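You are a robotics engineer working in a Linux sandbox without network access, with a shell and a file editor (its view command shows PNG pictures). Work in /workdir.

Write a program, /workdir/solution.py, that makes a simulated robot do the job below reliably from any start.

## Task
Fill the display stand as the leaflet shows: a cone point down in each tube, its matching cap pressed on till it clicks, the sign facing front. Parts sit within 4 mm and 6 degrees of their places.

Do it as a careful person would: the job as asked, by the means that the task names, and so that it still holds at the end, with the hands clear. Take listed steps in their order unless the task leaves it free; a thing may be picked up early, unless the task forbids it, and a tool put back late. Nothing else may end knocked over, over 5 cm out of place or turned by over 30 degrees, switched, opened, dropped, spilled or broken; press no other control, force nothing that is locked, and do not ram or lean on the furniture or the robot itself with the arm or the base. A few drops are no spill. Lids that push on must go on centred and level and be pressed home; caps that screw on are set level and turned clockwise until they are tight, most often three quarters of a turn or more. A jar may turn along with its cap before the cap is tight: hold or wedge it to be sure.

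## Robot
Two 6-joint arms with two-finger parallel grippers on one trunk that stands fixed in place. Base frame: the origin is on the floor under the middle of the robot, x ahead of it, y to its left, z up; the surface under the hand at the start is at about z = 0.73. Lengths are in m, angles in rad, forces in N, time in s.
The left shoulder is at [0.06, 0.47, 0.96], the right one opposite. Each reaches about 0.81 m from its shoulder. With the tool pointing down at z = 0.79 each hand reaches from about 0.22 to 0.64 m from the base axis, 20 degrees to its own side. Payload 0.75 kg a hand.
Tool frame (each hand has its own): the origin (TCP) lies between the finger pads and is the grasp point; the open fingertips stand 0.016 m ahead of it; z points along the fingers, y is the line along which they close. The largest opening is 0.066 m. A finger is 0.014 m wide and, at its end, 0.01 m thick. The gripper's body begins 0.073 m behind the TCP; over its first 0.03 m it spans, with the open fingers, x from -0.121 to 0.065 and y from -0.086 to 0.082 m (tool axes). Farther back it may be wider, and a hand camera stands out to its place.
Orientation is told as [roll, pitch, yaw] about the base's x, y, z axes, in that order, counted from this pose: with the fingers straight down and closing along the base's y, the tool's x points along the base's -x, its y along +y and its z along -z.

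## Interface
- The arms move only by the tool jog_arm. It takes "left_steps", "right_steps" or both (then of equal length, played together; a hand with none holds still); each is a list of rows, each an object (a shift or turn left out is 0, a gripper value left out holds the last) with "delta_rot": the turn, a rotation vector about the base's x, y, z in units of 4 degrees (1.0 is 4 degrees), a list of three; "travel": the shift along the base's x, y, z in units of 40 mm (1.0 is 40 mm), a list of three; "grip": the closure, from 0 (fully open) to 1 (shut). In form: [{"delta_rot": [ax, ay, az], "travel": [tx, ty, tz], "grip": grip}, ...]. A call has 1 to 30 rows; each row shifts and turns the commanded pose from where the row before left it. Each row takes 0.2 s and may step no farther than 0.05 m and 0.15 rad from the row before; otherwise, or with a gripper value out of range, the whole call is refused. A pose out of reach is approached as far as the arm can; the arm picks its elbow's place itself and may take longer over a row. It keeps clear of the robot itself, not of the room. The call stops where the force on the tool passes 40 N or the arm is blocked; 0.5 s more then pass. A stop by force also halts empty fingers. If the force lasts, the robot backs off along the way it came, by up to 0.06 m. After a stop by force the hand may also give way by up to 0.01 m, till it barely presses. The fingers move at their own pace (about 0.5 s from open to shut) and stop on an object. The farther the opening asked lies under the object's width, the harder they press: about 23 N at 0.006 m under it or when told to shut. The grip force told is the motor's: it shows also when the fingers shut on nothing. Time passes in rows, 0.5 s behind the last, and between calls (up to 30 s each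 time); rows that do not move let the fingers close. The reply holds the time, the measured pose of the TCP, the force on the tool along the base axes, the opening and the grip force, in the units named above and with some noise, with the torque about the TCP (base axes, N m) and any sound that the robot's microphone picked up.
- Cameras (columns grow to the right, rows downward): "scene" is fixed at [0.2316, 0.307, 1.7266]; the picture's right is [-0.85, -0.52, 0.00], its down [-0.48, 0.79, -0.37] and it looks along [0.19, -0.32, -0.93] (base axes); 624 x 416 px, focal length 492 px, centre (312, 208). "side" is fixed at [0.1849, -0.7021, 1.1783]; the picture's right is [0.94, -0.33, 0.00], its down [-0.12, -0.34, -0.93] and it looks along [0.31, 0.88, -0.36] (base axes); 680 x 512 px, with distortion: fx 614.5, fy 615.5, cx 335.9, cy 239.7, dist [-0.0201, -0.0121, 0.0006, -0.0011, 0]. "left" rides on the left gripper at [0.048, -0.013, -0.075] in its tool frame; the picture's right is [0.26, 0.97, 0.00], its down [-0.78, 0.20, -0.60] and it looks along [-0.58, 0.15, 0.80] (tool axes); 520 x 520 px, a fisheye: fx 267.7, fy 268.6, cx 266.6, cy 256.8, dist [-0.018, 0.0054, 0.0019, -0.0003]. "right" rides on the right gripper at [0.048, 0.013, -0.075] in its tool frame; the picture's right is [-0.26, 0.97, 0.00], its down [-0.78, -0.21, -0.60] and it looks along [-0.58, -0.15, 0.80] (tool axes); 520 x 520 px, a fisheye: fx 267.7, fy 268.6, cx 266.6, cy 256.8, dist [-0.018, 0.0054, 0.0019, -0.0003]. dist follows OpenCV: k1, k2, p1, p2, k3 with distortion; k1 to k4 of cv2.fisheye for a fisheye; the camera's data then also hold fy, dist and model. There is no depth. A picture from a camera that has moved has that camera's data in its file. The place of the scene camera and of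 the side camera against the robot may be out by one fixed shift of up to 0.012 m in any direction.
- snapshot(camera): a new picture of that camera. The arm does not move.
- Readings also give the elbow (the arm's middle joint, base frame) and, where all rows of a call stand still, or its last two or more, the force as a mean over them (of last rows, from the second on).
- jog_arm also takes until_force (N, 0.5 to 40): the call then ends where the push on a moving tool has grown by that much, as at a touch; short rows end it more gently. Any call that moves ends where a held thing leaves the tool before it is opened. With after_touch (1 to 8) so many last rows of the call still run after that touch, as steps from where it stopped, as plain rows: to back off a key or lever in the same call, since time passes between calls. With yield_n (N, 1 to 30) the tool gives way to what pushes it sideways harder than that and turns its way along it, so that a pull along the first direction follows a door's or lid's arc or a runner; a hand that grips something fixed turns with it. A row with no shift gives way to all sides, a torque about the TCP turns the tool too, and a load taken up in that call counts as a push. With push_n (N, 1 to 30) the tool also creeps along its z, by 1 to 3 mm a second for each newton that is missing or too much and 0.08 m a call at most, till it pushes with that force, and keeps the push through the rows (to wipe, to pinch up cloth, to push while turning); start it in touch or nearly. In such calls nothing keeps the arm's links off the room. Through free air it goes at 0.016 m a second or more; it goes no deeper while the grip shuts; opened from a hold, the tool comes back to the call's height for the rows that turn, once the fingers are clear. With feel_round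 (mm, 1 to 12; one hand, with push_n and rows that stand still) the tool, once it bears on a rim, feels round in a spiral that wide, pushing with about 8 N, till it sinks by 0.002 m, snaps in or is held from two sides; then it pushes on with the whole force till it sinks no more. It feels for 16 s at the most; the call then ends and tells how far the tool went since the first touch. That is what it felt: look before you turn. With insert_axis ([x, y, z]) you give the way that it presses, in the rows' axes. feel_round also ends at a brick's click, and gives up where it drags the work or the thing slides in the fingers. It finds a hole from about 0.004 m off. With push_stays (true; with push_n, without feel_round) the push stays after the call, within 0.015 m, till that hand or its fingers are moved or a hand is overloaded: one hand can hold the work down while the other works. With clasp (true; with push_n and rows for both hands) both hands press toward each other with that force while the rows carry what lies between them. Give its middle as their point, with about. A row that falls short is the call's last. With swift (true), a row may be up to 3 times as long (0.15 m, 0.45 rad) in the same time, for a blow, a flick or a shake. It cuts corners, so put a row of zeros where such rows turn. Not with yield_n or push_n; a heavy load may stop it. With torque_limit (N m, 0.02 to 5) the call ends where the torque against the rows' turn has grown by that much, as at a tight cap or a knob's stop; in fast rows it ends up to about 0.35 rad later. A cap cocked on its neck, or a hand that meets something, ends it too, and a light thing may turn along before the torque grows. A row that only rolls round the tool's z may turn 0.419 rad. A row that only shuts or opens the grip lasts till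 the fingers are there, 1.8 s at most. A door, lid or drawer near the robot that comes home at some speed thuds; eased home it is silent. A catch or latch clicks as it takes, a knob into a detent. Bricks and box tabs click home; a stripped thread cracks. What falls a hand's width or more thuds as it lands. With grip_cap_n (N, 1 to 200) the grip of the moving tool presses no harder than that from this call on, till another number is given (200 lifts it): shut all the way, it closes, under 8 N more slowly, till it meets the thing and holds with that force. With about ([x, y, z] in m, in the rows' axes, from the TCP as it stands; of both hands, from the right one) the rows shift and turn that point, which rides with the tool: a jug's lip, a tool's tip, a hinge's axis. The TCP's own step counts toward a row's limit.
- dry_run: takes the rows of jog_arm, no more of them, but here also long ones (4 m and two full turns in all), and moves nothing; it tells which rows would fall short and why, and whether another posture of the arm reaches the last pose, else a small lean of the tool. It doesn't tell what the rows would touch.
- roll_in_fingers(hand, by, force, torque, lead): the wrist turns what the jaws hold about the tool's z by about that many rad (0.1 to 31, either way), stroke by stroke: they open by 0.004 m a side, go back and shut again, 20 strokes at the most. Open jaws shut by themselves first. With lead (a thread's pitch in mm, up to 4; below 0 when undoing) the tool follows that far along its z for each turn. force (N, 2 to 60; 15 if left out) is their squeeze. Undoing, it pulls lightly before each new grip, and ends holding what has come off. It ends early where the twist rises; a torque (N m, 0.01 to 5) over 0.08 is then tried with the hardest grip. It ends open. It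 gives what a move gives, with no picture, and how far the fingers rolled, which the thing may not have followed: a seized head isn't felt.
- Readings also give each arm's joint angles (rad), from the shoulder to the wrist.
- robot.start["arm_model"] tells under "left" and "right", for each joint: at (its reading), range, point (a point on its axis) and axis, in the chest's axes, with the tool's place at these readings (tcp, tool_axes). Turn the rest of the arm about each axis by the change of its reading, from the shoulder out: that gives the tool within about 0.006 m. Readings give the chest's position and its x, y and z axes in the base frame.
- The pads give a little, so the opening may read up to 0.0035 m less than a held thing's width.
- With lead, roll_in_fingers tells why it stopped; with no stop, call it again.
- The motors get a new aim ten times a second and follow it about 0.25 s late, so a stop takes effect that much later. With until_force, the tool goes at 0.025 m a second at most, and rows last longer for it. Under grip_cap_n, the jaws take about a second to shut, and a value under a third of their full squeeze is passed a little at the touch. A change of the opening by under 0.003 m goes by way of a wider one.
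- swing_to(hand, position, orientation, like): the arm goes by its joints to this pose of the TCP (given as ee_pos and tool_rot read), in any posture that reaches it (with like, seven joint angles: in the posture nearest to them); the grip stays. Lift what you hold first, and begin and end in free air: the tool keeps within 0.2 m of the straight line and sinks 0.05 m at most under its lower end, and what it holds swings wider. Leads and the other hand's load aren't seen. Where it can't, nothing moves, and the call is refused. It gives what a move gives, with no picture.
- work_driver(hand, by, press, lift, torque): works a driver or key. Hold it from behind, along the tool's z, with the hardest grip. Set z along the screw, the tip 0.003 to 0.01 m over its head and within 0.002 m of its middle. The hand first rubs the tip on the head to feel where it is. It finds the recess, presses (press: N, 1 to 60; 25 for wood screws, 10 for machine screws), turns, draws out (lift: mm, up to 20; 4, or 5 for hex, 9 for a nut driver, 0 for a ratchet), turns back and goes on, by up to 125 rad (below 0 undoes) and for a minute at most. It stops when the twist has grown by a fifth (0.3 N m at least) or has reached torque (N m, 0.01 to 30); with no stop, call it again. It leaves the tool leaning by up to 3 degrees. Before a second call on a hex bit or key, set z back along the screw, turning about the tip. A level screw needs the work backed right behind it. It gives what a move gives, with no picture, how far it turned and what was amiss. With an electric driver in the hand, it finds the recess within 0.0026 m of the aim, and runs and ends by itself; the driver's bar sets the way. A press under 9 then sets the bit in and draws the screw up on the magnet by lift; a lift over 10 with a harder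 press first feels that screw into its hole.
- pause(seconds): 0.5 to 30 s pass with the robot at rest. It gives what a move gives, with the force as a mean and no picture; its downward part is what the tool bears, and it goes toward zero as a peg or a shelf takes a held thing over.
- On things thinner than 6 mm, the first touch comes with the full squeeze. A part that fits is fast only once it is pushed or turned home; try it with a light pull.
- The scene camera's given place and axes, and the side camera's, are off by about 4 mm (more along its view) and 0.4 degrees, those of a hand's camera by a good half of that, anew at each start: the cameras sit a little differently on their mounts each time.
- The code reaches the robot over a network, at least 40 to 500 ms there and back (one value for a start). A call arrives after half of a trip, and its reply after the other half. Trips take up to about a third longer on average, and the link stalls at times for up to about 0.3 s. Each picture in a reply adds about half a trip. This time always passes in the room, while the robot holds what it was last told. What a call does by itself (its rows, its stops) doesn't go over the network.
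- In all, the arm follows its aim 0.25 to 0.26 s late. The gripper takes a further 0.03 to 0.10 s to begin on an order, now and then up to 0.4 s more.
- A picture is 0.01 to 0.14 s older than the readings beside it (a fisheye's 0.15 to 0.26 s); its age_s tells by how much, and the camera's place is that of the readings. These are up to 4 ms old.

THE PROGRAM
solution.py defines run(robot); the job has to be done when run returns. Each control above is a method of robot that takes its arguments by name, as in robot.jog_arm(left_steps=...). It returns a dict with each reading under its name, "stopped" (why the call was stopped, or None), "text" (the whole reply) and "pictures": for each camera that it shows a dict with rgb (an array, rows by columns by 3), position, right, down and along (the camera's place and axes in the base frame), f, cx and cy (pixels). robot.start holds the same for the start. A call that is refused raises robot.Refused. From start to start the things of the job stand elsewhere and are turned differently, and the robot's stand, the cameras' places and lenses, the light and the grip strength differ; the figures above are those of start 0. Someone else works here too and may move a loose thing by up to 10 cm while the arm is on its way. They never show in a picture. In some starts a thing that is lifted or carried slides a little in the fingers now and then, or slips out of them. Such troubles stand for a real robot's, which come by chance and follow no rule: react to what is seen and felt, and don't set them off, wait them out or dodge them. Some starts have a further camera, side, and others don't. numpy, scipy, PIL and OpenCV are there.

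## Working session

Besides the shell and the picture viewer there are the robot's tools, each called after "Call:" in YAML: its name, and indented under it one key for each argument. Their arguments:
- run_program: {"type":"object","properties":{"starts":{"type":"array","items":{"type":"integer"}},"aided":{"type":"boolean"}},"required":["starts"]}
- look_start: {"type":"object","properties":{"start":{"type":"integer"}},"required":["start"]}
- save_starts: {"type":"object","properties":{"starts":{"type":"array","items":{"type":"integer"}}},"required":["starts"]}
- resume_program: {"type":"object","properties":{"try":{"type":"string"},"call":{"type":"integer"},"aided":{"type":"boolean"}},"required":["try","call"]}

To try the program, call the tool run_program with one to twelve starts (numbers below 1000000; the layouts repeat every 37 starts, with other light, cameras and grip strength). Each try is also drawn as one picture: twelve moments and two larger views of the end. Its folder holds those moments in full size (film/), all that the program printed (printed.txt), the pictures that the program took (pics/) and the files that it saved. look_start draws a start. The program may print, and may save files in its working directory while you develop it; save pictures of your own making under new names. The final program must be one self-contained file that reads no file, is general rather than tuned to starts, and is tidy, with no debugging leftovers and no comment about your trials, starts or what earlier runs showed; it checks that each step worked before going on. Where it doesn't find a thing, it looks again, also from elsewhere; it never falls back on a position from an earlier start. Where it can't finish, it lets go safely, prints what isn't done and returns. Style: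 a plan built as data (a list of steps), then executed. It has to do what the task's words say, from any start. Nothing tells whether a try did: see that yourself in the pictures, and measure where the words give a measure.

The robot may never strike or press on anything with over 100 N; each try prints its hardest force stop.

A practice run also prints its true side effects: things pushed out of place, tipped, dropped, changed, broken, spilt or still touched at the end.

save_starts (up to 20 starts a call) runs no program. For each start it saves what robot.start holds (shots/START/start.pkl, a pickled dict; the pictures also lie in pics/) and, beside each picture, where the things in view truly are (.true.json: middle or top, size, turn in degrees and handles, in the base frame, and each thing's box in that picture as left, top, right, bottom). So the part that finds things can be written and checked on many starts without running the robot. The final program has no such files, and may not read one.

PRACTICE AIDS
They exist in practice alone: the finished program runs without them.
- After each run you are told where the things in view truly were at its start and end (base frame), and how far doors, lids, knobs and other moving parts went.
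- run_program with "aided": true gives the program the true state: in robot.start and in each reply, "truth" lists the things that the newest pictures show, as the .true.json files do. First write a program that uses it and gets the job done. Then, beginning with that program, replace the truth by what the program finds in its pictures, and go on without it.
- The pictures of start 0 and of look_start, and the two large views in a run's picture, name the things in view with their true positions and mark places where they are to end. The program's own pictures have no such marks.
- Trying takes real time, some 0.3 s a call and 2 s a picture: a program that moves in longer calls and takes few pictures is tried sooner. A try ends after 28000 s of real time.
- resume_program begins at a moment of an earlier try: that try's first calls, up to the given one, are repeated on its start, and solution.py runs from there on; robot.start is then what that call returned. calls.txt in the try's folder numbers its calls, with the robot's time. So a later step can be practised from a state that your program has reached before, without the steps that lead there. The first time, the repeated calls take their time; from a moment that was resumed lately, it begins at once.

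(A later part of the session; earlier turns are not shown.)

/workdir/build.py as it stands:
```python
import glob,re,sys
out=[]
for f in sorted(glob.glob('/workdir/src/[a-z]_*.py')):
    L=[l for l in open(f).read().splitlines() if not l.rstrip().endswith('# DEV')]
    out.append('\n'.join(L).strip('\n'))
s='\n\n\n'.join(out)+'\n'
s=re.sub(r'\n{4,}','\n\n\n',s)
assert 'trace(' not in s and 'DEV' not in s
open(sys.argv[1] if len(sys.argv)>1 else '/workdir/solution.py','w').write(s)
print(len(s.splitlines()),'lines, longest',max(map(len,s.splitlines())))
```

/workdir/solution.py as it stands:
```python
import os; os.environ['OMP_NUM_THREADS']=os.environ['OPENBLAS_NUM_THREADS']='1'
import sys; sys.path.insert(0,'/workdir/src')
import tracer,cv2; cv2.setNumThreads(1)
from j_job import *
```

View /workdir/v/end.png

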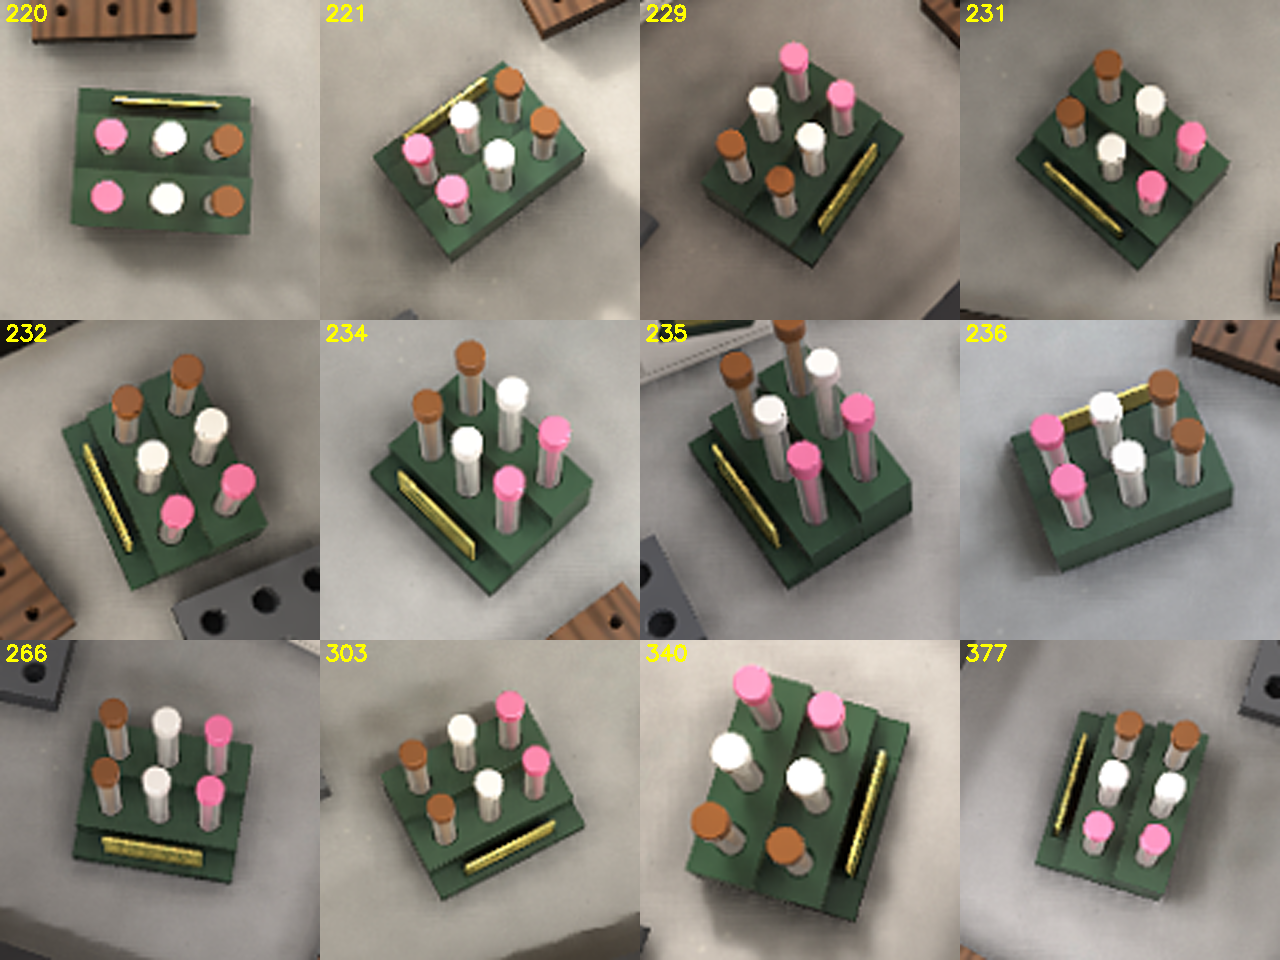

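```bash
cd /workdir && for s in 232 235; do echo == $s; cat runs/031_start$s/printed.txt | tail -30; done; cat src/j_job.py
```

```text
== 232
press a brown cap on tube 4: the jaws have missed the brown cap
done
== 235
press a pink cap on tube 6: the pink cap catches on the rim
done
from i_cell import *  # DEV

# ---------------------------------------------------------- handling parts

HOLE_DEPTH, SLOT_DEPTH, SLOT_WIDTH, SIGN_THICKNESS = 0.0278, 0.01, 0.0042, 0.003
CONE_IN_TUBE, CAP_ON_TUBE = pose(None, 0.004 * UP), pose(None, 0.108 * UP)
SIGN_IN_STAND = pose(None, [0, -0.049, 0.006])
CONE_PLACES = [(20 * more, pose(None, (0.036 + more) * UP)) for more in (0, 0.012, 0.024, 0.036)]
SIGN_PLACES = [(cost, SIGN_IN_STAND @ pose(rot([lean, 0, 0]), 0.037 * UP) @ pose(None, -0.033 * UP))
               for cost, lean in ((0, 0.0), (0.2, 0.1), (0.5, 0.2), (1.0, 0.3), (2.0, 0.4), (4.0, 0.5))]

PROBES = {TUBE: [(2.4, 0), (3.7, 0), (1.1, 0), (3.1, 1.3), (3.1, -1.3), (1.7, 1.3), (1.7, -1.3), (4.8, 0), (0, 0)],
          CONE: [(0, 0), (2, 0), (-2, 0), (0, 2), (0, -2)],
          CAP: [(1.1, 0), (2.2, 0), (1.1, 1.2), (1.1, -1.2), (-0.3, 0), (0, 1.2), (0, -1.2), (3.3, 0)],
          SIGN: [(1.2, 0), (2.2, 0), (1.2, 1.8), (1.2, -1.8), (0, 0), (1.2, 3.6), (1.2, -3.6)]}


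def lean_of(T):
    return rotvec(T[:3, :3])[0]


def targets(base, places):
    return [(cost, base.pose() @ place) for cost, place in places]


@dataclass
class Carry:
    """A held part and the place, in another body's axes, that it is on its way to."""
    arm: Arm
    part: Body
    base: Body
    place: np.ndarray

    def aim(self, up=0.0, aside=0.0):
        """The tool pose that has the part this high over its place."""
        return shifted(self.base.pose() @ self.place @ inv(self.part.local_pose()), up * UP + aside)

    def slant(self):
        """How far the line of sight from the place to the camera goes aside for each length that it rises."""
        way = (self.aim() @ self.arm.hand.lens())[:3, 3] - (self.base.pose() @ self.place)[:3, 3]
        return way * [1, 1, 0] / max(way[2], np.linalg.norm(way[:2]) / 0.7)

    def probes(self):
        """Where to try a part at a mouth. A load pushes the hand aside, so it begins on the side that leads it in."""
        give = -self.slant() if self.part.shape is TUBE else self.arm.give(self.part.foot)
        if self.part.shape is SIGN:
            across_slot = self.base.pose()[:3, 1]
            give = (give @ across_slot) * across_slot
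        back = -unit(give)
        return [0.001 * (a * back + b * np.cross(UP, back)) for a, b in PROBES[self.part.shape]]

    def offset(self):
        return self.part.foot - (self.base.pose() @ self.place)[:3, 3]

    def height(self):
        return self.offset()[2]


class Job(Cell):
    def __init__(self, robot):
        super().__init__(robot)
        self.placed = {}

    def fetch(self, shape, colour, base, places):
        """Get a loose part of this kind into a hand that can bring it to one of some (cost, place) pairs on a base."""
        loose = [p for p in self.parts if p.shape is shape and p.colour == colour and p not in self.placed.values()]
        self.seek([b for b in self.blocks if b is self.stand or any(part.parent is b for part in self.parts)])
        for part in loose:
            if part.home and not part.known:
                self.seek_at_home(part)
        if shape in (TUBE, SIGN) and not any(part.known for part in loose):
            raise Trouble(f"the {loose[0].name} has fallen and can't be taken up again")
        self.seek(loose, any)
        loose = [p for p in loose if isinstance(p.parent, Hand)] or [p for p in loose if p.known]
        cost, part, route = np.inf, None, None
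        for plan in (plan_carry, plan_staging if shape is CAP else plan_relay):
            for candidate in loose if cost > 4 else ():
                found = plan(Room(self.world, (candidate,)), candidate, targets(base, places), cost)
                if found[0] < cost:
                    (cost, route), part = found, candidate
        if part is None:
            for candidate in loose:
                if candidate.parent is None:
                    candidate.miss()
            raise Trouble(f"no {loose[0].name} can be brought to its place")
        trace("note", text=f"fetch {part.name} cost {cost:.2f} " + " > ".join(f"{h.side} tilt {np.degrees(np.arccos(-G[2, 2])):.0f} at {(apply(G, PINCH) * 1000).round()}" if h else f"table {G[:2, 3].round(2)}" for h, G in route))  # DEV
        for hand, G in route:
            if hand is None:
                self.set_down(part, [(0, G)])
            elif not isinstance(part.parent, Hand):
                self.take(self.arms[hand.side], part, G)
            elif part.parent is not hand:
                self.hand_over(self.arms[hand.side], part, G)
        return part

    def free_caps(self):
        """Move aside the caps that would be hard to get at once the tubes stand in the stand."""
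        tubes = apply(self.stand.pose(), np.concatenate([seat + 1.05 * TUBE.skin for seat in STAND.seats]))
        rods = [part for part in self.parts if part.shape in (TUBE, CONE)]
        for cap in [part for part in self.parts if part.shape is CAP and part.known]:
            later = Room(self.world, [cap] + rods, more=tubes)
            cost_later = taking_cost(later, CAP, cap.pose()) if cap.parent is None else np.inf
            if cost_later > 2.5:
                spots = [(taking_cost(later, CAP, spot), spot) for _, spot in Room(self.world).free_spots()[:12]]
                cost, route = plan_carry(Room(self.world, (cap,)), cap, spots)
                trace("note", text=f"free cap at {cap.foot.round(3)}: later {cost_later:.1f} now {cost:.1f}")  # DEV
                if cost < cost_later and cap.parent is None:
                    (hand, G), = route
                    self.take(self.arms[hand.side], cap, G)
                if cap.parent is not None:
                    self.set_down(cap, spots)

    def take(self, arm, part, G):
        """Pick a part up by the grasp G, after looking at it from above."""
        grip, rack, room = GRIPS[part.shape], part.parent, Room(self.world)
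        self.travel(arm, room.raised(part.pose() @ G, hand_solid(grip.to_take)), opening=grip.to_take)
        self.spot(arm, part)
        if arm.hand.pose()[2, 3] > (part.pose() @ G)[2, 3] + 0.06:
            arm.move(room.over(part.pose() @ G, 0.03))
            self.spot(arm, part)
        T = part.pose() @ G
        arm.move(room.over(T, 0.022), T, step=[FAST, SLOW])
        arm.settle(T, 0.0015)
        if rack:
            part.home = rack, part.local
            self.world.loosen(rack.slot, NUDGED)
        self.shut_on(arm, part, G)
        self.rise(arm, first_step=SLOW)
        self.feel(part)

    def spot(self, arm, part):
        """Make sure of the place of a part that is to be taken."""
        view = self.observe(arm, part.parent)
        if self.check(view, part, 0.55) is False and part.parent is None:
            self.refind(view, part)

    def shut_on(self, arm, part, G):
        """Shut the jaws on a part: they centre it and set it square to them."""
        arm.jaws(0, GRIPS[part.shape].force)
        arm.has_touched = False
        if not -0.004 < arm.hand.opening - part.shape.width(G) < 0.002:
            arm.jaws(GRIPS[part.shape].to_take)
            if not isinstance(part.parent, Hand):
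                part.lose()
            raise Trouble(f"the jaws have missed the {part.name}")
        pinch = apply(inv(arm.hand.pose()) @ part.pose() @ G, PINCH)
        hold(arm.hand, part, shifted(inv(squared(part.shape, G)), (pinch - PINCH) * [1, 0, 1]), PINCHED)

    def feel(self, part):
        """The jaws' opening must still be the part's width."""
        if part.parent.opening < max(part.shape.width(inv(part.local_pose())) - 0.005, 0.001):
            part.lose()
            raise Trouble(f"the {part.name} has slipped out of the hand")

    def watch(self, part, focus=None):
        """Feel and see how a held part lies in the fingers; returns the view."""
        self.feel(part)
        arm = self.arms[part.parent.side]
        view = self.observe(arm, focus)
        track(view, part, knocked=arm.has_touched)
        arm.has_touched = False
        return view

    def hand_over(self, taker, part, G):
        """Pass a held part to the other hand, in the air between the arms."""
        giver, grip = self.other(taker), GRIPS[part.shape]
        self.watch(part)
        _, T, G = plan_meeting(part.shape, giver.hand, inv(part.local_pose()), taker.hand, G, margin=0.0)
        if G is None:
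            raise Trouble("the hands can't meet")
        self.travel(giver, T @ inv(part.local_pose()))
        self.watch(part)
        self.cross(taker, approach(taker.hand, part.pose() @ G)[0], opening=FULL_OPENING)
        leaver = taker
        try:
            for stage in (1, 2):
                track(taker.look(), part)
                taker.move(approach(taker.hand, part.pose() @ G)[stage], step=SLOW, opening=grip.to_take)
            self.shut_on(taker, part, G)
            leaver = giver
        finally:
            leaver.jaws(grip.to_take)
            leaver.move(backed(leaver.hand.pose(), 0.07), step=2 * SLOW)
        self.park(giver)

    def set_down(self, part, spots):
        """Set a held part down on the best of some (cost, pose) spots of the table."""
        arm, room = self.arms[part.parent.side], Room(self.world)
        _, index, spin = plan_placing(room, arm.hand, part.shape, inv(part.local_pose()), spots, margin=0.0)
        if index is None:
            raise Trouble(f"there is no room to set the {part.name} down")
        place = spun(spots[index][1], spin)
        self.travel(arm, room.raised(place @ inv(part.local_pose()), self.hulls(arm)))
        self.watch(part)
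        T = place @ inv(part.local_pose())
        arm.move(shifted(T, 0.012 * UP), shifted(T, -0.002 * UP), step=[FAST, CREEP], touching=True)
        arm.jaws(GRIPS[part.shape].to_let_go)
        part.put(None, place, [0.003, 0.003, 0, 0, 0, 0])
        arm.move(shifted(arm.hand.pose(), 0.035 * UP), step=SLOW)

    def bring(self, part, base, places):
        """Carry a held part over the best of some (cost, place) pairs on a base, as it now lies in the fingers."""
        arm = self.arms[part.parent.side]
        for _ in range(3):
            room, local = Room(self.world), part.local_pose()
            _, index, spin = plan_placing(room, arm.hand, part.shape, inv(local), targets(base, places), margin=0.0)
            if index is None:
                break
            carry = Carry(arm, part, base, spun(places[index][1], spin))
            self.travel(arm, room.raised(carry.aim(), self.hulls(arm)))
            self.line_up(carry)
            if extent(gap(inv(local), inv(part.local_pose())) * [1, 1, 1, 0.2, 0.2, 0.2]) < 0.004:
                return carry
        raise Trouble(f"the {part.name} has slid in the fingers")

    def line_up(self, carry):
        """Measure the held part and what it goes into."""
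        view = self.watch(carry.part, carry.base.parent or carry.base)
        if carry.base.parent:
            self.check(view, carry.base, 0.6)

    def enter(self, carry, mouth, inside, slant=0.0):
        """Lower a part past a mouth, which lies this high over its place; try beside it where it catches on the rim."""
        for aside in carry.probes():
            def over(height):
                return carry.aim(mouth + height, aside + height * slant)
            carry.arm.move(over(0.026), over(0.012), step=[FAST, SLOW])
            self.line_up(carry)
            carry.arm.move(over(0.004), over(max(inside - mouth, -0.01) / 3), carry.aim(inside, aside / 2),
                           step=CREEP, touching=True)
            trace("note", text=f"{carry.part.name} entered {(carry.offset() * 1000).round(1)} mouth {mouth * 1000:.1f} inside {inside * 1000:.1f} aside {(aside * 1000).round(1)} slant {np.round(slant, 2)}")  # DEV
            self.feel(carry.part)
            if carry.height() < max((mouth + inside) / 2, 0.003):
                return
        raise Trouble(f"the {carry.part.name} catches on the rim")

    def sink(self, carry, mouth):
        """Lower a rod, by sight along the line of sight, into a hole whose mouth lies this high over its place."""
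        is_cone = carry.part.shape is CONE
        self.enter(carry, mouth, mouth - (0.015 if is_cone else 0.011), slant=carry.slant())
        if is_cone:
            self.line_up(carry)
            trace("note", text=f"seen {(carry.offset() * 1000).round(1)}")  # DEV
            if np.linalg.norm(carry.offset()[:2]) > 0.0065 or carry.height() > mouth - 0.005:
                raise Trouble(f"the {carry.part.name} has missed its tube")
        carry.arm.move(carry.aim(), step=1.5 * SLOW, touching=True)
        trace("note", text=f"down {(carry.offset() * 1000).round(1)}")  # DEV
        if carry.height() > (0.006 if is_cone else 0.01):
            raise Trouble(f"the {carry.part.name} sticks on its way down")

    def let_go(self, carry, seat, place):
        """Open the jaws, draw back and note the part in its place."""
        arm, part = carry.arm, carry.part
        arm.jaws(GRIPS[part.shape].to_let_go)
        rest(part, carry.base, place)
        self.placed[part.shape, seat] = part
        self.world.loosen(self.stand.slot, NUDGED)
        arm.move(shifted(arm.hand.pose(), 0.035 * UP), step=SLOW)

    def set_tube(self, seat):
        places = [(0, pose(None, STAND.seats[seat]))]
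        carry = self.bring(self.fetch(TUBE, None, self.stand, places), self.stand, places)
        self.sink(carry, HOLE_DEPTH)
        self.let_go(carry, seat, places[0][1])

    def set_cone(self, seat):
        tube = self.placed[TUBE, seat]
        carry = self.bring(self.fetch(CONE, self.colours[seat], tube, CONE_PLACES), tube, CONE_PLACES)
        self.sink(carry, TUBE.height - carry.place[2, 3])
        self.let_go(carry, seat, CONE_IN_TUBE)

    def set_cap(self, seat):
        tube, places = self.placed[TUBE, seat], [(0, CAP_ON_TUBE)]
        carry = self.bring(self.fetch(CAP, self.colours[seat], tube, places), tube, places)
        arm, force = carry.arm, 0
        arm.sounds = ""
        self.enter(carry, TUBE.height - CAP_ON_TUBE[2, 3], 0.002)
        while not arm.clicked and force < 25 and carry.height() > -0.006:
            arm.press(carry.aim(), tube.top, force + np.array([1.5, 3.5, 5]))
            force += 5
            trace("note", text=f"press {force}: {(gap(carry.aim(), arm.hand.pose()) * 1000).round(1)} {arm.sounds}")  # DEV
        arm.press(arm.hand.pose(), tube.top, [force / 2, 0, -2])
        if not arm.clicked:
            raise Trouble("the cap has not clicked")
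        self.let_go(carry, seat, CAP_ON_TUBE)

    def set_sign(self, seat):
        """The hand leans forward, away from the tubes: the sign's foot goes into the slot aslant, and is then set upright."""
        upright = self.bring(self.fetch(SIGN, None, self.stand, SIGN_PLACES), self.stand, SIGN_PLACES)
        arm, lean = upright.arm, lean_of(upright.place)
        wedged = SLOT_DEPTH - 0.0015 - (SLOT_WIDTH - SIGN_THICKNESS * np.cos(lean)) / np.tan(max(lean, 0.15))
        aslant = SIGN_IN_STAND @ pose(rot([lean, 0, 0]), [0, 0.001 * lean, wedged])
        self.enter(Carry(arm, self.sign, self.stand, aslant), SLOT_DEPTH - wedged, 0.0)
        T = upright.aim()
        rest(self.sign, self.stand, SIGN_IN_STAND)
        self.placed[SIGN, seat] = self.sign
        self.erect_sign(arm, T, lean)

    def erect_sign(self, arm, T, lean):
        """Cage the sign's top edge between the fingertips, bring it over the slot by the tool pose T, and let go."""
        arm.jaws(SIGN_THICKNESS + 0.002 + 0.011 * np.tan(lean))
        arm.move(T, step=CREEP / 2)
        arm.jaws(GRIPS[SIGN].to_let_go)
        self.world.loosen(self.stand.slot, NUDGED)
        arm.move(shifted(arm.hand.pose(), 0.03 * UP), step=CREEP)

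    def straighten_sign(self, error):
        """Come down astride a sign that lies askew in its slot, and set it right."""
        room = Room(self.world, (self.sign,))
        ends = plan_ends(room, SIGN, targets(self.stand, SIGN_PLACES))
        if not ends:
            raise Trouble("no hand can reach the sign")
        _, hand, G, index = ends[0]
        arm, place = self.arms[hand.side], SIGN_PLACES[index][1]

        def tool(*shift):
            return self.stand.pose() @ shifted(place @ G, np.add(shift, 0.002 * UP))

        astride = -0.03 * error[3]
        self.travel(arm, room.raised(tool(0, astride, 0), self.hulls(arm)), opening=GRIPS[SIGN].to_let_go + 0.003)
        self.observe(arm, self.stand)
        arm.move(tool(0, astride, 0.025))
        self.observe(arm, self.stand)
        arm.move(tool(0, astride, 0), step=CREEP, touching=True)
        if abs(error[4]) > 0.06:
            arm.jaws(0, force=3)
            arm.move(tool((0.002 + abs(error[0])) * np.sign(error[4]), 0, 0), step=CREEP / 2, touching=True)
        self.erect_sign(arm, tool(0, 0, 0), lean_of(place))

    def measure_sign(self):
        """How far the sign lies from its place, or None: it may lean in the slot, or rest on one of its ends."""
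        for view in self.close_views(self.sign, self.stand, tilt=0.1):
            fits = []
            for lean, slope in itertools.product((0, 0.15, -0.15), (0, 0.11, -0.11)):
                local = SIGN_IN_STAND @ pose(rot([lean, slope, 0]), [-0.02 * slope, 0.004 * lean, 0.045 * abs(slope)])
                self.sign.put(self.stand, local, [0.001 + 0.02 * abs(slope), 0.0004, 0.0005, 0.04, 0.01, 0.005])
                sighting = self.world.sight(view, self.sign)
                fits.append((sighting.score - 0.5 * sighting.surprise ** 2 - 30 * abs(slope), local, sighting))
            _, self.sign.local, sighting = max(fits, key=first)
            trace("sight", name="sign in slot", sighting=sighting, slot=self.sign.slot)  # DEV
            if len(sighting.hits) >= 60 and sighting.share > 0.6:
                self.world.accept(sighting)
                return gap(SIGN_IN_STAND, self.sign.local_pose())
        return None

    def sign_stands(self):
        for _ in range(4):
            error = self.measure_sign()
            trace("note", text=f"sign error {None if error is None else (error * 1000).round(1)}")  # DEV
            if error is None or np.abs(error[3:5]).max() < 0.06:
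                return error is not None
            self.straighten_sign(error)
        raise Trouble("the sign won't stand upright")

    def shows(self, view, part):
        """Whether a view shows a part in its place. An empty tube looks white too, so a white cone needs a sharp outline."""
        if part.shape is not CONE:
            return self.check(view, part, 0.55)
        is_sharp = self.check(view, part, 0.72)
        return cone_colour(view, part) == part.colour and (is_sharp or part.colour != "white")

    def is_seen(self, part):
        """Whether a part shows on the stand, from where the nearer hand is or else from other sides."""
        here = self.observe(self.arms_near(part)[0], self.stand)
        return any(self.shows(view, part) for view in itertools.chain([here], self.close_views(part, self.stand, tilt=0.5)))

    def install(self, shape, seat):
        """Bring a part of this kind to a seat of the stand, and see that it is there."""
        if (shape, seat) not in self.placed:
            {TUBE: self.set_tube, CONE: self.set_cone, CAP: self.set_cap, SIGN: self.set_sign}[shape](seat)
        self.seek([self.stand])
        part = self.placed[shape, seat]
        if not (self.sign_stands() if shape is SIGN else self.is_seen(part)):
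            self.placed.pop((shape, seat)).lose()
            raise Trouble(f"the {part.name} is not in its place")

    def seat_order(self, side):
        """The lower tier before the upper, each from the far end, so that the hand passes over the least."""
        far = np.linalg.norm(apply(self.stand.pose(), STAND.seats) - SHOULDER[side], axis=1)
        return sorted(range(len(far)), key=lambda seat: (STAND.seats[seat, 2], -far[seat]))

    def recover(self):
        for arm in self.arms.values():
            with contextlib.suppress(Trouble):
                self.rise(arm)

    def put_back(self):
        """Return the parts that are still held to the racks that they came from."""
        for part in filter(None, map(self.held, self.arms.values())):
            if part.home:
                rack, place = part.home
                carry = self.bring(part, rack, [(0, place)])
                self.sink(carry, rack.shape.height - place[2, 3])
                carry.arm.jaws(GRIPS[part.shape].to_let_go)
                rest(part, rack, place)

    def empty_hands(self):
        for part in filter(None, map(self.held, self.arms.values())):
            self.set_down(part, Room(self.world).free_spots())


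# ---------------------------------------------------------------- the plan

ATTEMPTS = 5


@dataclass
class Step:
    label: str
    action: object
    args: tuple = ()


def opening_steps(job):
    return [Step("find the things and read the leaflet", job.survey)] + [
        Step(f"learn the {side} arm's errors", job.calibrate, (side,)) for side in ("right", "left")]


def filling_steps(job):
    colours = job.colours
    return ([Step("clear the caps from round the stand", job.free_caps)]
            + [Step(f"stand a tube in hole {k + 1}", job.install, (TUBE, k)) for k in job.seat_order("left")]
            + [Step("tell the cones' colours", job.sort_cones)]
            + [Step(f"put a {colours[k]} cone in tube {k + 1}", job.install, (CONE, k)) for k in job.seat_order("right")]
            + [Step(f"press a {colours[k]} cap on tube {k + 1}", job.install, (CAP, k)) for k in job.seat_order("left")]
            + [Step("tell the sign's front", job.read_sign), Step("stand the sign in its slot", job.install, (SIGN, 0))])


def closing_steps(job):
    return [Step("put held parts back in their racks", job.put_back),
            Step("set down what is still held", job.empty_hands),
            Step("take the hands clear", job.park_both)]


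def attempt(job, step):
    """Try a step till it has worked; False where it never does."""
    trace("note", text="== " + step.label)  # DEV
    for _ in range(ATTEMPTS):
        try:
            step.action(*step.args)
            return True
        except (Trouble, np.linalg.LinAlgError) as trouble:
            print(f"{step.label}: {trouble}")
            trace("note", text=f"TROUBLE {trouble}")  # DEV
            job.recover()
    return False


def execute(job, steps):
    """Take steps in their order, up to one that can't be done; returns those that are left."""
    return list(itertools.dropwhile(lambda step: attempt(job, step), steps))


def run(robot):
    job = Job(robot)
    left = execute(job, opening_steps(job))
    left = left + [Step("fill the stand", None)] if left else execute(job, filling_steps(job))
    left += [step for step in closing_steps(job) if not attempt(job, step)]
    print("not done: " + "; ".join(step.label for step in left) if left else "done")
```

```bash
cd /workdir && grep -n -B14 -A14 "TROUBLE" runs/031_start232/log.txt | cut -c1-220 | head -60; echo ......; grep -n -B30 -A14 "TROUBLE" runs/031_start235/log.txt | cut -c1-220 | head -80
```

```text
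780-    tube rack 0.95(0.95)/222 s2.0 x 13.3 5.4 -0.0 -0.0 0.0 23.3
781-    brown cap 0.90(0.89)/40 s1.0 x -4.2 15.4 0.0 -0.0 -0.0 0.0
782-   move l t882 miss -1.5 1.9 -0.5 w38.3
783-  look 104 left
784-    stand 1.00(1.00)/68 s1.2 x -3.9 11.2 0.0 -0.0 -0.0 -43.1
785-    cone rack 0.00(0.00)/0 s0.0 x -11.3 0.6 -0.0 -0.0 -0.0 35.3
786-    tube rack 0.71(0.85)/51 s0.7 x 13.2 5.4 -0.0 -0.0 0.0 23.3
787-    brown cap 0.78(0.82)/40 s1.5 x -4.3 15.0 0.0 0.0 0.0 0.0
788-   move l t886 miss 1.1 -1.4 0.4 w38.3
789-   move l t887 miss 1.6 0.7 0.0 w38.3
790-   move l t888 miss -0.2 1.4 -0.7 w38.3
791-   move l t889 miss -0.5 -0.5 0.4 w38.3
792-   jaws 0.0 F 16.9
793-   jaws 37.9 F 0.1
794:TROUBLE the jaws have missed the brown cap (t892)
795-   move l t895 miss 0.2 0.3 -0.8 w37.9
796-   move l t900 miss 0.4 -0.2 -0.4 w37.9
797-  look 105 room
798-    stand 0.93(0.94)/229 s0.5 x -3.9 11.3 0.0 -0.0 -0.0 -43.2
799-    cone rack 1.00(1.00)/141 s3.0 x -10.7 0.4 -0.0 -0.0 -0.0 34.4
800-    tube rack 0.90(0.88)/223 s0.6 x 13.3 5.4 -0.0 -0.0 0.0 23.3
801-    sign holder 1.00(1.00)/106 s0.1 x -11.1 1.0 0.0 -0.0 0.0 -7.7
802-    find brown cap 0.84*0.97/40 at [0.398 0.237]
803-    find brown cap 0.40*0.66/29 at [0.818 0.367]
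804-    find brown cap 0.37*0.69/27 at [0.82  0.355]
805-fetch brown cap cost 0.36 left tilt 0 at [ 0.  0. 13.] (t900)
806-   move l t906 miss 0.1 -0.6 -0.4 w37.9
807-  look 106 left
808-    brown cap 0.88(0.94)/40 s0.1 x -1.7 3.1 -0.0 0.0 0.0 -0.0
......
836-   move l t907 miss 1.0 2.4 -3.7 w23.3
837-  look 104 left
838-    stand 0.91(0.95)/162 s0.5 x 12.5 -3.2 0.0 0.0 -0.0 40.3
839-    cone rack 0.91(0.90)/46 s0.3 x -0.8 9.6 -0.0 0.0 0.0 -7.7
840-    tube rack 0.00(0.00)/0 s0.0 x 1.9 10.4 -0.0 0.0 0.0 16.4
841-    pink cap 0.74(0.87)/27 s0.6 x -1.2 -0.0 0.5 -1.4 -12.9 0.0
842-    SWUNG [ 0.  0. -1.  0. 69.  0.] pink cap 1.00(1.00)/27 s1.8 x 0.1 0.0 0.3 -0.2 69.2 0.0
843-    tube 0.83(0.87)/46 s0.4 x -0.1 -0.4 -0.3 6.3 -2.6 -0.0
844-   move l t911 miss 2.9 -2.1 6.9 T w23.3
845-pink cap entered [ 3.  -2.8  8.9] mouth 9.0 inside 2.0 aside [-0.8 -0.8  0. ] slant 0.0 (t911)
846-   move l t914 miss 2.1 2.1 2.0 w23.3
847-  look 105 left
848-    stand 0.94(0.97)/138 s0.5 x 12.5 -3.2 0.0 0.0 -0.0 40.3
849-    cone rack 0.92(0.91)/38 s0.2 x -0.8 9.5 -0.0 0.0 0.0 -7.7
850-    tube rack 0.00(0.00)/0 s0.0 x 1.9 10.4 -0.0 0.0 0.0 16.4
851-    pink cap 0.70(0.80)/27 s1.3 x 0.5 0.1 0.0 -0.7 78.6 0.0
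852-    SWUNG [ 0.  0. -1. -1. 69.  0.] pink cap 0.93(0.94)/27 s1.7 x 0.2 0.0 0.1 0.7 69.0 -0.0
853-    tube 0.79(0.83)/56 s2.5 x -0.1 -0.4 -0.2 6.6 -2.4 -0.0
854-   move l t919 miss 2.4 -0.2 7.9 T w23.3
855-pink cap entered [3.2 0.2 9.9] mouth 9.0 inside 2.0 aside [ 0.8  0.8 -0. ] slant 0.0 (t919)
856-   move l t922 miss 1.4 0.4 3.6 w23.3
857-  look 106 left
858-    stand 0.93(0.94)/125 s0.4 x 12.5 -3.2 0.0 0.0 -0.0 40.4
859-    cone rack 0.97(0.97)/35 s0.4 x -0.8 9.6 -0.0 0.0 0.0 -7.6
860-    tube rack 0.00(0.00)/0 s0.0 x 1.9 10.4 -0.0 0.0 0.0 16.4
861-    pink cap 0.78(0.74)/27 s0.6 x -0.0 -0.1 0.2 0.9 74.5 -0.0
862-    SWUNG [ 0. -0. -0. -0. 19.  0.] pink cap 0.85(0.83)/27 s2.1 x -0.3 -0.1 0.1 0.3 -81.1 0.0
863-    tube 0.83(0.85)/58 s0.5 x -0.1 -0.4 -0.2 6.6 -2.5 -0.0
864-   move l t926 miss 2.4 -0.6 8.0 T w23.3
865-pink cap entered [ 1.5  0.5 10. ] mouth 9.0 inside 2.0 aside [-2.3  2.3  0. ] slant 0.0 (t926)
866:TROUBLE the pink cap catches on the rim (t926)
867-   move l t928 miss 2.0 0.9 1.3 w23.3
868-fetch pink cap cost 0.03 left tilt 38 at [ 1.  0. 12.] (t928)
869-   move l t929 miss 0.9 1.1 0.7 w23.3
870-  look 107 left
871-    stand 0.94(0.96)/117 s0.6 x 12.5 -3.2 0.0 0.0 -0.0 40.4
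872-    cone rack 1.00(1.00)/32 s0.3 x -0.8 9.5 -0.0 0.0 0.0 -7.6
873-    tube rack 0.00(0.00)/0 s0.0 x 1.9 10.4 -0.0 0.0 0.0 16.4
874-    pink cap 0.96(0.96)/27 s0.4 x -0.5 -0.1 0.1 1.7 -82.9 0.0
875-    tube 0.83(0.86)/58 s0.7 x -0.1 -0.4 -0.3 6.5 -2.6 -0.0
876-   move l t933 miss 0.3 0.4 1.0 w23.3
877-  look 108 left
878-    stand 0.92(0.92)/124 s0.6 x 12.5 -3.2 0.0 0.0 -0.0 40.5
879-    cone rack 0.97(0.97)/35 s0.2 x -0.8 9.5 -0.0 0.0 0.0 -7.6
880-    tube rack 0.00(0.00)/0 s0.0 x 1.9 10.4 -0.0 0.0 0.0 16.4
```

```bash
cd /workdir && python build.py && wc -l solution.py && awk '{ if (length($0) > m) m = length($0) } END { print m }' solution.py && grep -n -i "trace\|DEV\|open(\|pickle\|truth" solution.py | head; python -c "import solution; print('ok')"; cp solution.py cand_032.py
```

```text
2332 lines, longest 130
2332 solution.py
130
ok
```

```bash
cd /workdir && sed -n 765,825p runs/031_start232/log.txt | cut -c1-200; ls runs/031_start232/pics | sed -n 100,115p; echo; sed -n 795,836p runs/031_start235/log.txt | cut -c1-200;  sed -n 876,915p runs/031_start235/log.txt | cut -c1-200
```

```text
    tube 0.84(0.87)/43 s0.7 x -0.2 0.0 0.3 -1.6 -3.3 -0.0
   move l t860 miss -0.5 -0.0 0.0 T w23.1
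white cap entered [-0.8  0.4  2. ] mouth 9.0 inside 2.0 aside [-0.7  0.8  0. ] slant 0.0 (t860)
   heard snap stopped None
press 5: [-1.1  0.4 -0.9  1.1  1.3 -1.9] snap (t861)
   jaws 38.3 F 0.0
   move l t866 miss 0.3 0.2 -1.0 w38.3
  look 102 left
    stand 0.93(0.95)/124 s0.8 x -3.5 11.7 0.0 -0.0 -0.0 -40.9
    white cap 0.65(0.74)/40 s0.5 x -0.0 0.1 -0.2 1.0 -0.6 -0.0
== press a brown cap on tube 4 (t866)
fetch brown cap cost 2.50 left tilt 15 at [ 0.  0. 13.] (t866)
   move l t879 miss -0.3 -0.3 0.3 w38.3
  look 103 left
    stand 0.97(0.99)/148 s1.7 x -3.6 11.4 0.0 -0.0 -0.0 -42.0
    tube rack 0.95(0.95)/222 s2.0 x 13.3 5.4 -0.0 -0.0 0.0 23.3
    brown cap 0.90(0.89)/40 s1.0 x -4.2 15.4 0.0 -0.0 -0.0 0.0
   move l t882 miss -1.5 1.9 -0.5 w38.3
  look 104 left
    stand 1.00(1.00)/68 s1.2 x -3.9 11.2 0.0 -0.0 -0.0 -43.1
    cone rack 0.00(0.00)/0 s0.0 x -11.3 0.6 -0.0 -0.0 -0.0 35.3
    tube rack 0.71(0.85)/51 s0.7 x 13.2 5.4 -0.0 -0.0 0.0 23.3
    brown cap 0.78(0.82)/40 s1.5 x -4.3 15.0 0.0 0.0 0.0 0.0
   move l t886 miss 1.1 -1.4 0.4 w38.3
   move l t887 miss 1.6 0.7 0.0 w38.3
   move l t888 miss -0.2 1.4 -0.7 w38.3
   move l t889 miss -0.5 -0.5 0.4 w38.3
   jaws 0.0 F 16.9
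   jaws 37.9 F 0.1
TROUBLE the jaws have missed the brown cap (t892)
   move l t895 miss 0.2 0.3 -0.8 w37.9
   move l t900 miss 0.4 -0.2 -0.4 w37.9
  look 105 room
    stand 0.93(0.94)/229 s0.5 x -3.9 11.3 0.0 -0.0 -0.0 -43.2
    cone rack 1.00(1.00)/141 s3.0 x -10.7 0.4 -0.0 -0.0 -0.0 34.4
    tube rack 0.90(0.88)/223 s0.6 x 13.3 5.4 -0.0 -0.0 0.0 23.3
    sign holder 1.00(1.00)/106 s0.1 x -11.1 1.0 0.0 -0.0 0.0 -7.7
    find brown cap 0.84*0.97/40 at [0.398 0.237]
    find brown cap 0.40*0.66/29 at [0.818 0.367]
    find brown cap 0.37*0.69/27 at [0.82  0.355]
fetch brown cap cost 0.36 left tilt 0 at [ 0.  0. 13.] (t900)
   move l t906 miss 0.1 -0.6 -0.4 w37.9
  look 106 left
    brown cap 0.88(0.94)/40 s0.1 x -1.7 3.1 -0.0 0.0 0.0 -0.0
   move l t909 miss -1.7 1.2 -0.8 w37.9
  look 107 left
    stand 0.00(0.00)/0 s0.0 x -3.9 11.4 0.0 -0.0 -0.0 -43.4
    tube rack 0.82(0.87)/129 s0.7 x 13.3 5.4 -0.0 -0.0 0.0 23.4
    brown cap 0.85(0.91)/40 s0.3 x -1.6 3.0 -0.0 0.0 0.0 0.0
   move l t912 miss 2.2 -1.1 2.8 w37.9
   move l t914 miss 1.0 -0.4 1.4 w37.9
   move l t915 miss 0.9 -0.3 1.2 w37.9
   move l t916 miss 0.2 -0.1 -0.2 w37.9
   jaws 23.2 F 22.6
   move l t921 miss 0.5 0.9 -1.9 w23.2
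   move l t924 miss -0.2 0.2 -0.7 w23.2
  look 108 left
    stand 0.91(0.90)/118 s2.9 x -4.1 11.5 0.0 -0.0 -0.0 -42.7
    brown cap 0.84(0.84)/25 s0.8 x 0.6 -0.1 -0.3 -1.9 5.1 0.0
    tube 0.61(0.67)/44 s3.0 x 0.4 0.6 -0.5 -2.6 2.2 0.0
   move l t928 miss 0.6 0.8 -0.4 w23.2
193_left.png
195_left.json
195_left.png
198_left.json
198_left.png
202_left.json
202_left.png
205_right.json
205_right.png
215_right.json
215_right.png
217_right.json
217_right.png
219_right.json
219_right.png
224_right.json

    tube rack 0.00(0.00)/0 s0.0 x 1.9 10.4 -0.0 0.0 0.0 16.5
    pink cap 0.93(0.91)/27 s0.5 x -1.2 -0.0 0.4 -0.8 -15.4 -0.0
    tube 0.81(0.84)/42 s0.2 x -0.1 -0.4 -0.2 5.7 -2.6 -0.0
   move l t878 miss 2.4 -1.0 7.0 T w23.3
pink cap entered [ 2.4 -0.7  8.9] mouth 9.0 inside 2.0 aside [-0.8  0.8  0. ] slant 0.0 (t878)
   move l t881 miss 0.8 1.4 -4.7 w23.3
  look 100 left
    stand 0.94(0.97)/163 s0.9 x 12.6 -3.2 0.0 0.0 -0.0 40.7
    cone rack 0.91(0.90)/47 s0.3 x -0.7 9.7 -0.0 0.0 0.0 -7.7
    tube rack 0.00(0.00)/0 s0.0 x 1.9 10.4 -0.0 0.0 0.0 16.4
    pink cap 0.92(0.91)/26 s0.3 x -1.2 -0.0 0.4 -1.4 -15.9 -0.0
    tube 0.82(0.85)/45 s0.5 x -0.1 -0.5 -0.2 5.8 -2.5 -0.0
   move l t884 miss 3.8 -0.7 7.7 T w23.3
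pink cap entered [ 3.5 -0.1  9.6] mouth 9.0 inside 2.0 aside [-1.6  1.6  0. ] slant 0.0 (t884)
   move l t887 miss 0.5 0.4 -1.0 w23.3
  look 101 left
    stand 0.91(0.95)/170 s0.9 x 12.6 -3.2 0.0 0.0 -0.0 40.6
    cone rack 0.89(0.88)/46 s0.4 x -0.7 9.7 -0.0 0.0 0.0 -7.8
    tube rack 0.00(0.00)/0 s0.0 x 1.9 10.4 -0.0 0.0 0.0 16.4
    pink cap 1.00(1.00)/27 s0.4 x -1.3 -0.0 0.5 -1.3 -16.9 -0.0
    tube 0.75(0.81)/48 s1.3 x -0.1 -0.4 -0.2 5.9 -2.5 -0.0
   move l t890 miss 2.9 -0.4 7.6 T w23.3
pink cap entered [ 2.6 -0.6  9.5] mouth 9.0 inside 2.0 aside [-1.6 -0.1  0. ] slant 0.0 (t890)
   move l t894 miss 1.7 1.5 0.1 w23.3
  look 102 left
    stand 0.93(0.97)/159 s1.2 x 12.5 -3.2 0.0 0.0 -0.0 40.4
    cone rack 0.91(0.90)/46 s0.9 x -0.7 9.6 -0.0 0.0 0.0 -7.8
    tube rack 0.00(0.00)/0 s0.0 x 1.9 10.4 -0.0 0.0 0.0 16.4
    pink cap 0.96(0.98)/27 s0.4 x -1.3 -0.0 0.5 -1.1 -15.0 -0.0
    tube 0.82(0.86)/49 s0.7 x -0.1 -0.4 -0.2 6.0 -2.5 -0.0
   move l t897 miss 3.1 0.6 8.3 T w23.3
pink cap entered [ 3.6  1.4 10.2] mouth 9.0 inside 2.0 aside [ 0.1  1.6 -0. ] slant 0.0 (t897)
   move l t900 miss 1.4 1.3 -2.5 w23.3
  look 103 left
    stand 0.91(0.94)/160 s0.7 x 12.5 -3.2 0.0 0.0 -0.0 40.4
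    cone rack 0.91(0.90)/46 s0.5 x -0.8 9.6 -0.0 0.0 0.0 -7.7
    tube rack 0.00(0.00)/0 s0.0 x 1.9 10.4 -0.0 0.0 0.0 16.4
    pink cap 0.85(0.85)/27 s0.3 x -1.4 -0.0 0.5 -1.3 -13.4 -0.0
    tube 0.88(0.90)/48 s0.5 x -0.1 -0.4 -0.3 6.2 -2.6 -0.0
   move l t904 miss 2.6 -1.5 6.9 T w23.3
pink cap entered [ 3.2 -1.9  8.8] mouth 9.0 inside 2.0 aside [ 0.2 -0.2  0. ] slant 0.0 (t904)
   move l t907 miss 1.0 2.4 -3.7 w23.3
   move l t933 miss 0.3 0.4 1.0 w23.3
  look 108 left
    stand 0.92(0.92)/124 s0.6 x 12.5 -3.2 0.0 0.0 -0.0 40.5
    cone rack 0.97(0.97)/35 s0.2 x -0.8 9.5 -0.0 0.0 0.0 -7.6
    tube rack 0.00(0.00)/0 s0.0 x 1.9 10.4 -0.0 0.0 0.0 16.4
    pink cap 0.93(0.91)/27 s0.3 x -0.5 -0.1 0.1 2.7 -82.8 0.0
    tube 0.81(0.83)/54 s0.7 x -0.1 -0.3 -0.3 6.6 -2.6 -0.0
   move l t936 miss -0.0 0.1 0.7 T w23.3
pink cap entered [-0.4  0.6  2.7] mouth 9.0 inside 2.0 aside [-0.8  0.8  0. ] slant 0.0 (t936)
   heard snap stopped None
press 5: [-0.3  1.   0.6 -0.  -0.9  6.3] snap (t938)
   jaws 38.2 F 0.0
   move l t943 miss 0.9 -0.5 0.4 w38.2
  look 109 left
    stand 0.91(0.94)/114 s0.6 x 12.6 -3.3 0.0 0.0 -0.0 41.2
    cone rack 1.00(1.00)/27 s0.6 x -0.8 9.5 -0.0 0.0 0.0 -7.6
    tube rack 0.00(0.00)/0 s0.0 x 1.9 10.4 -0.0 0.0 0.0 16.4
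    pink cap 0.75(0.82)/40 s1.0 x 0.2 -0.1 0.0 4.3 7.2 -0.0
== tell the sign's front (t943)
   move l t950 miss 4.5 2.0 10.4 w38.2
   move r t955 miss 2.1 -0.4 1.1 w66.0
  look 110 right
    sign holder 0.94(0.92)/70 s2.8 x -4.4 -5.1 0.0 0.0 0.0 28.3
    cone rack 0.00(0.00)/0 s0.0 x -0.7 9.6 -0.0 0.0 0.0 -7.5
    sign 0.97(0.96)/94 s1.3 x -0.1 0.2 -0.2 -10.6 4.9 0.0
print 1.0 0.475 (t955)
== stand the sign in its slot (t955)
fetch sign cost 5.91 right tilt 15 at [-38.   0.  36.] > left tilt 70 at [38.  0. 36.] (t955)
   move r t971 miss -0.0 0.8 -1.3 w20.5
  look 111 right
    sign holder 1.00(1.00)/66 s2.3 x -3.9 -4.8 0.0 0.0 -0.0 32.7
    sign 0.96(0.95)/76 s1.4 x 0.2 0.4 -0.0 -9.2 2.5 0.0
   move r t974 miss 0.1 0.1 1.2 w20.5
  look 112 right
    sign holder 1.00(1.00)/56 s1.6 x -3.9 -4.6 0.0 0.0 -0.0 34.3
    stand 0.95(0.97)/39 s1.9 x 12.9 -3.5 0.0 -0.0 -0.0 40.0
    cone rack 0.64(0.58)/42 s1.8 x -0.7 9.8 -0.0 0.0 0.0 -8.3
    sign 0.99(0.98)/70 s1.3 x 0.3 0.4 -0.4 -9.5 1.9 -0.0
   move r t978 miss -1.2 -0.7 -0.2 w20.5
   jaws 1.9 F 27.0
```

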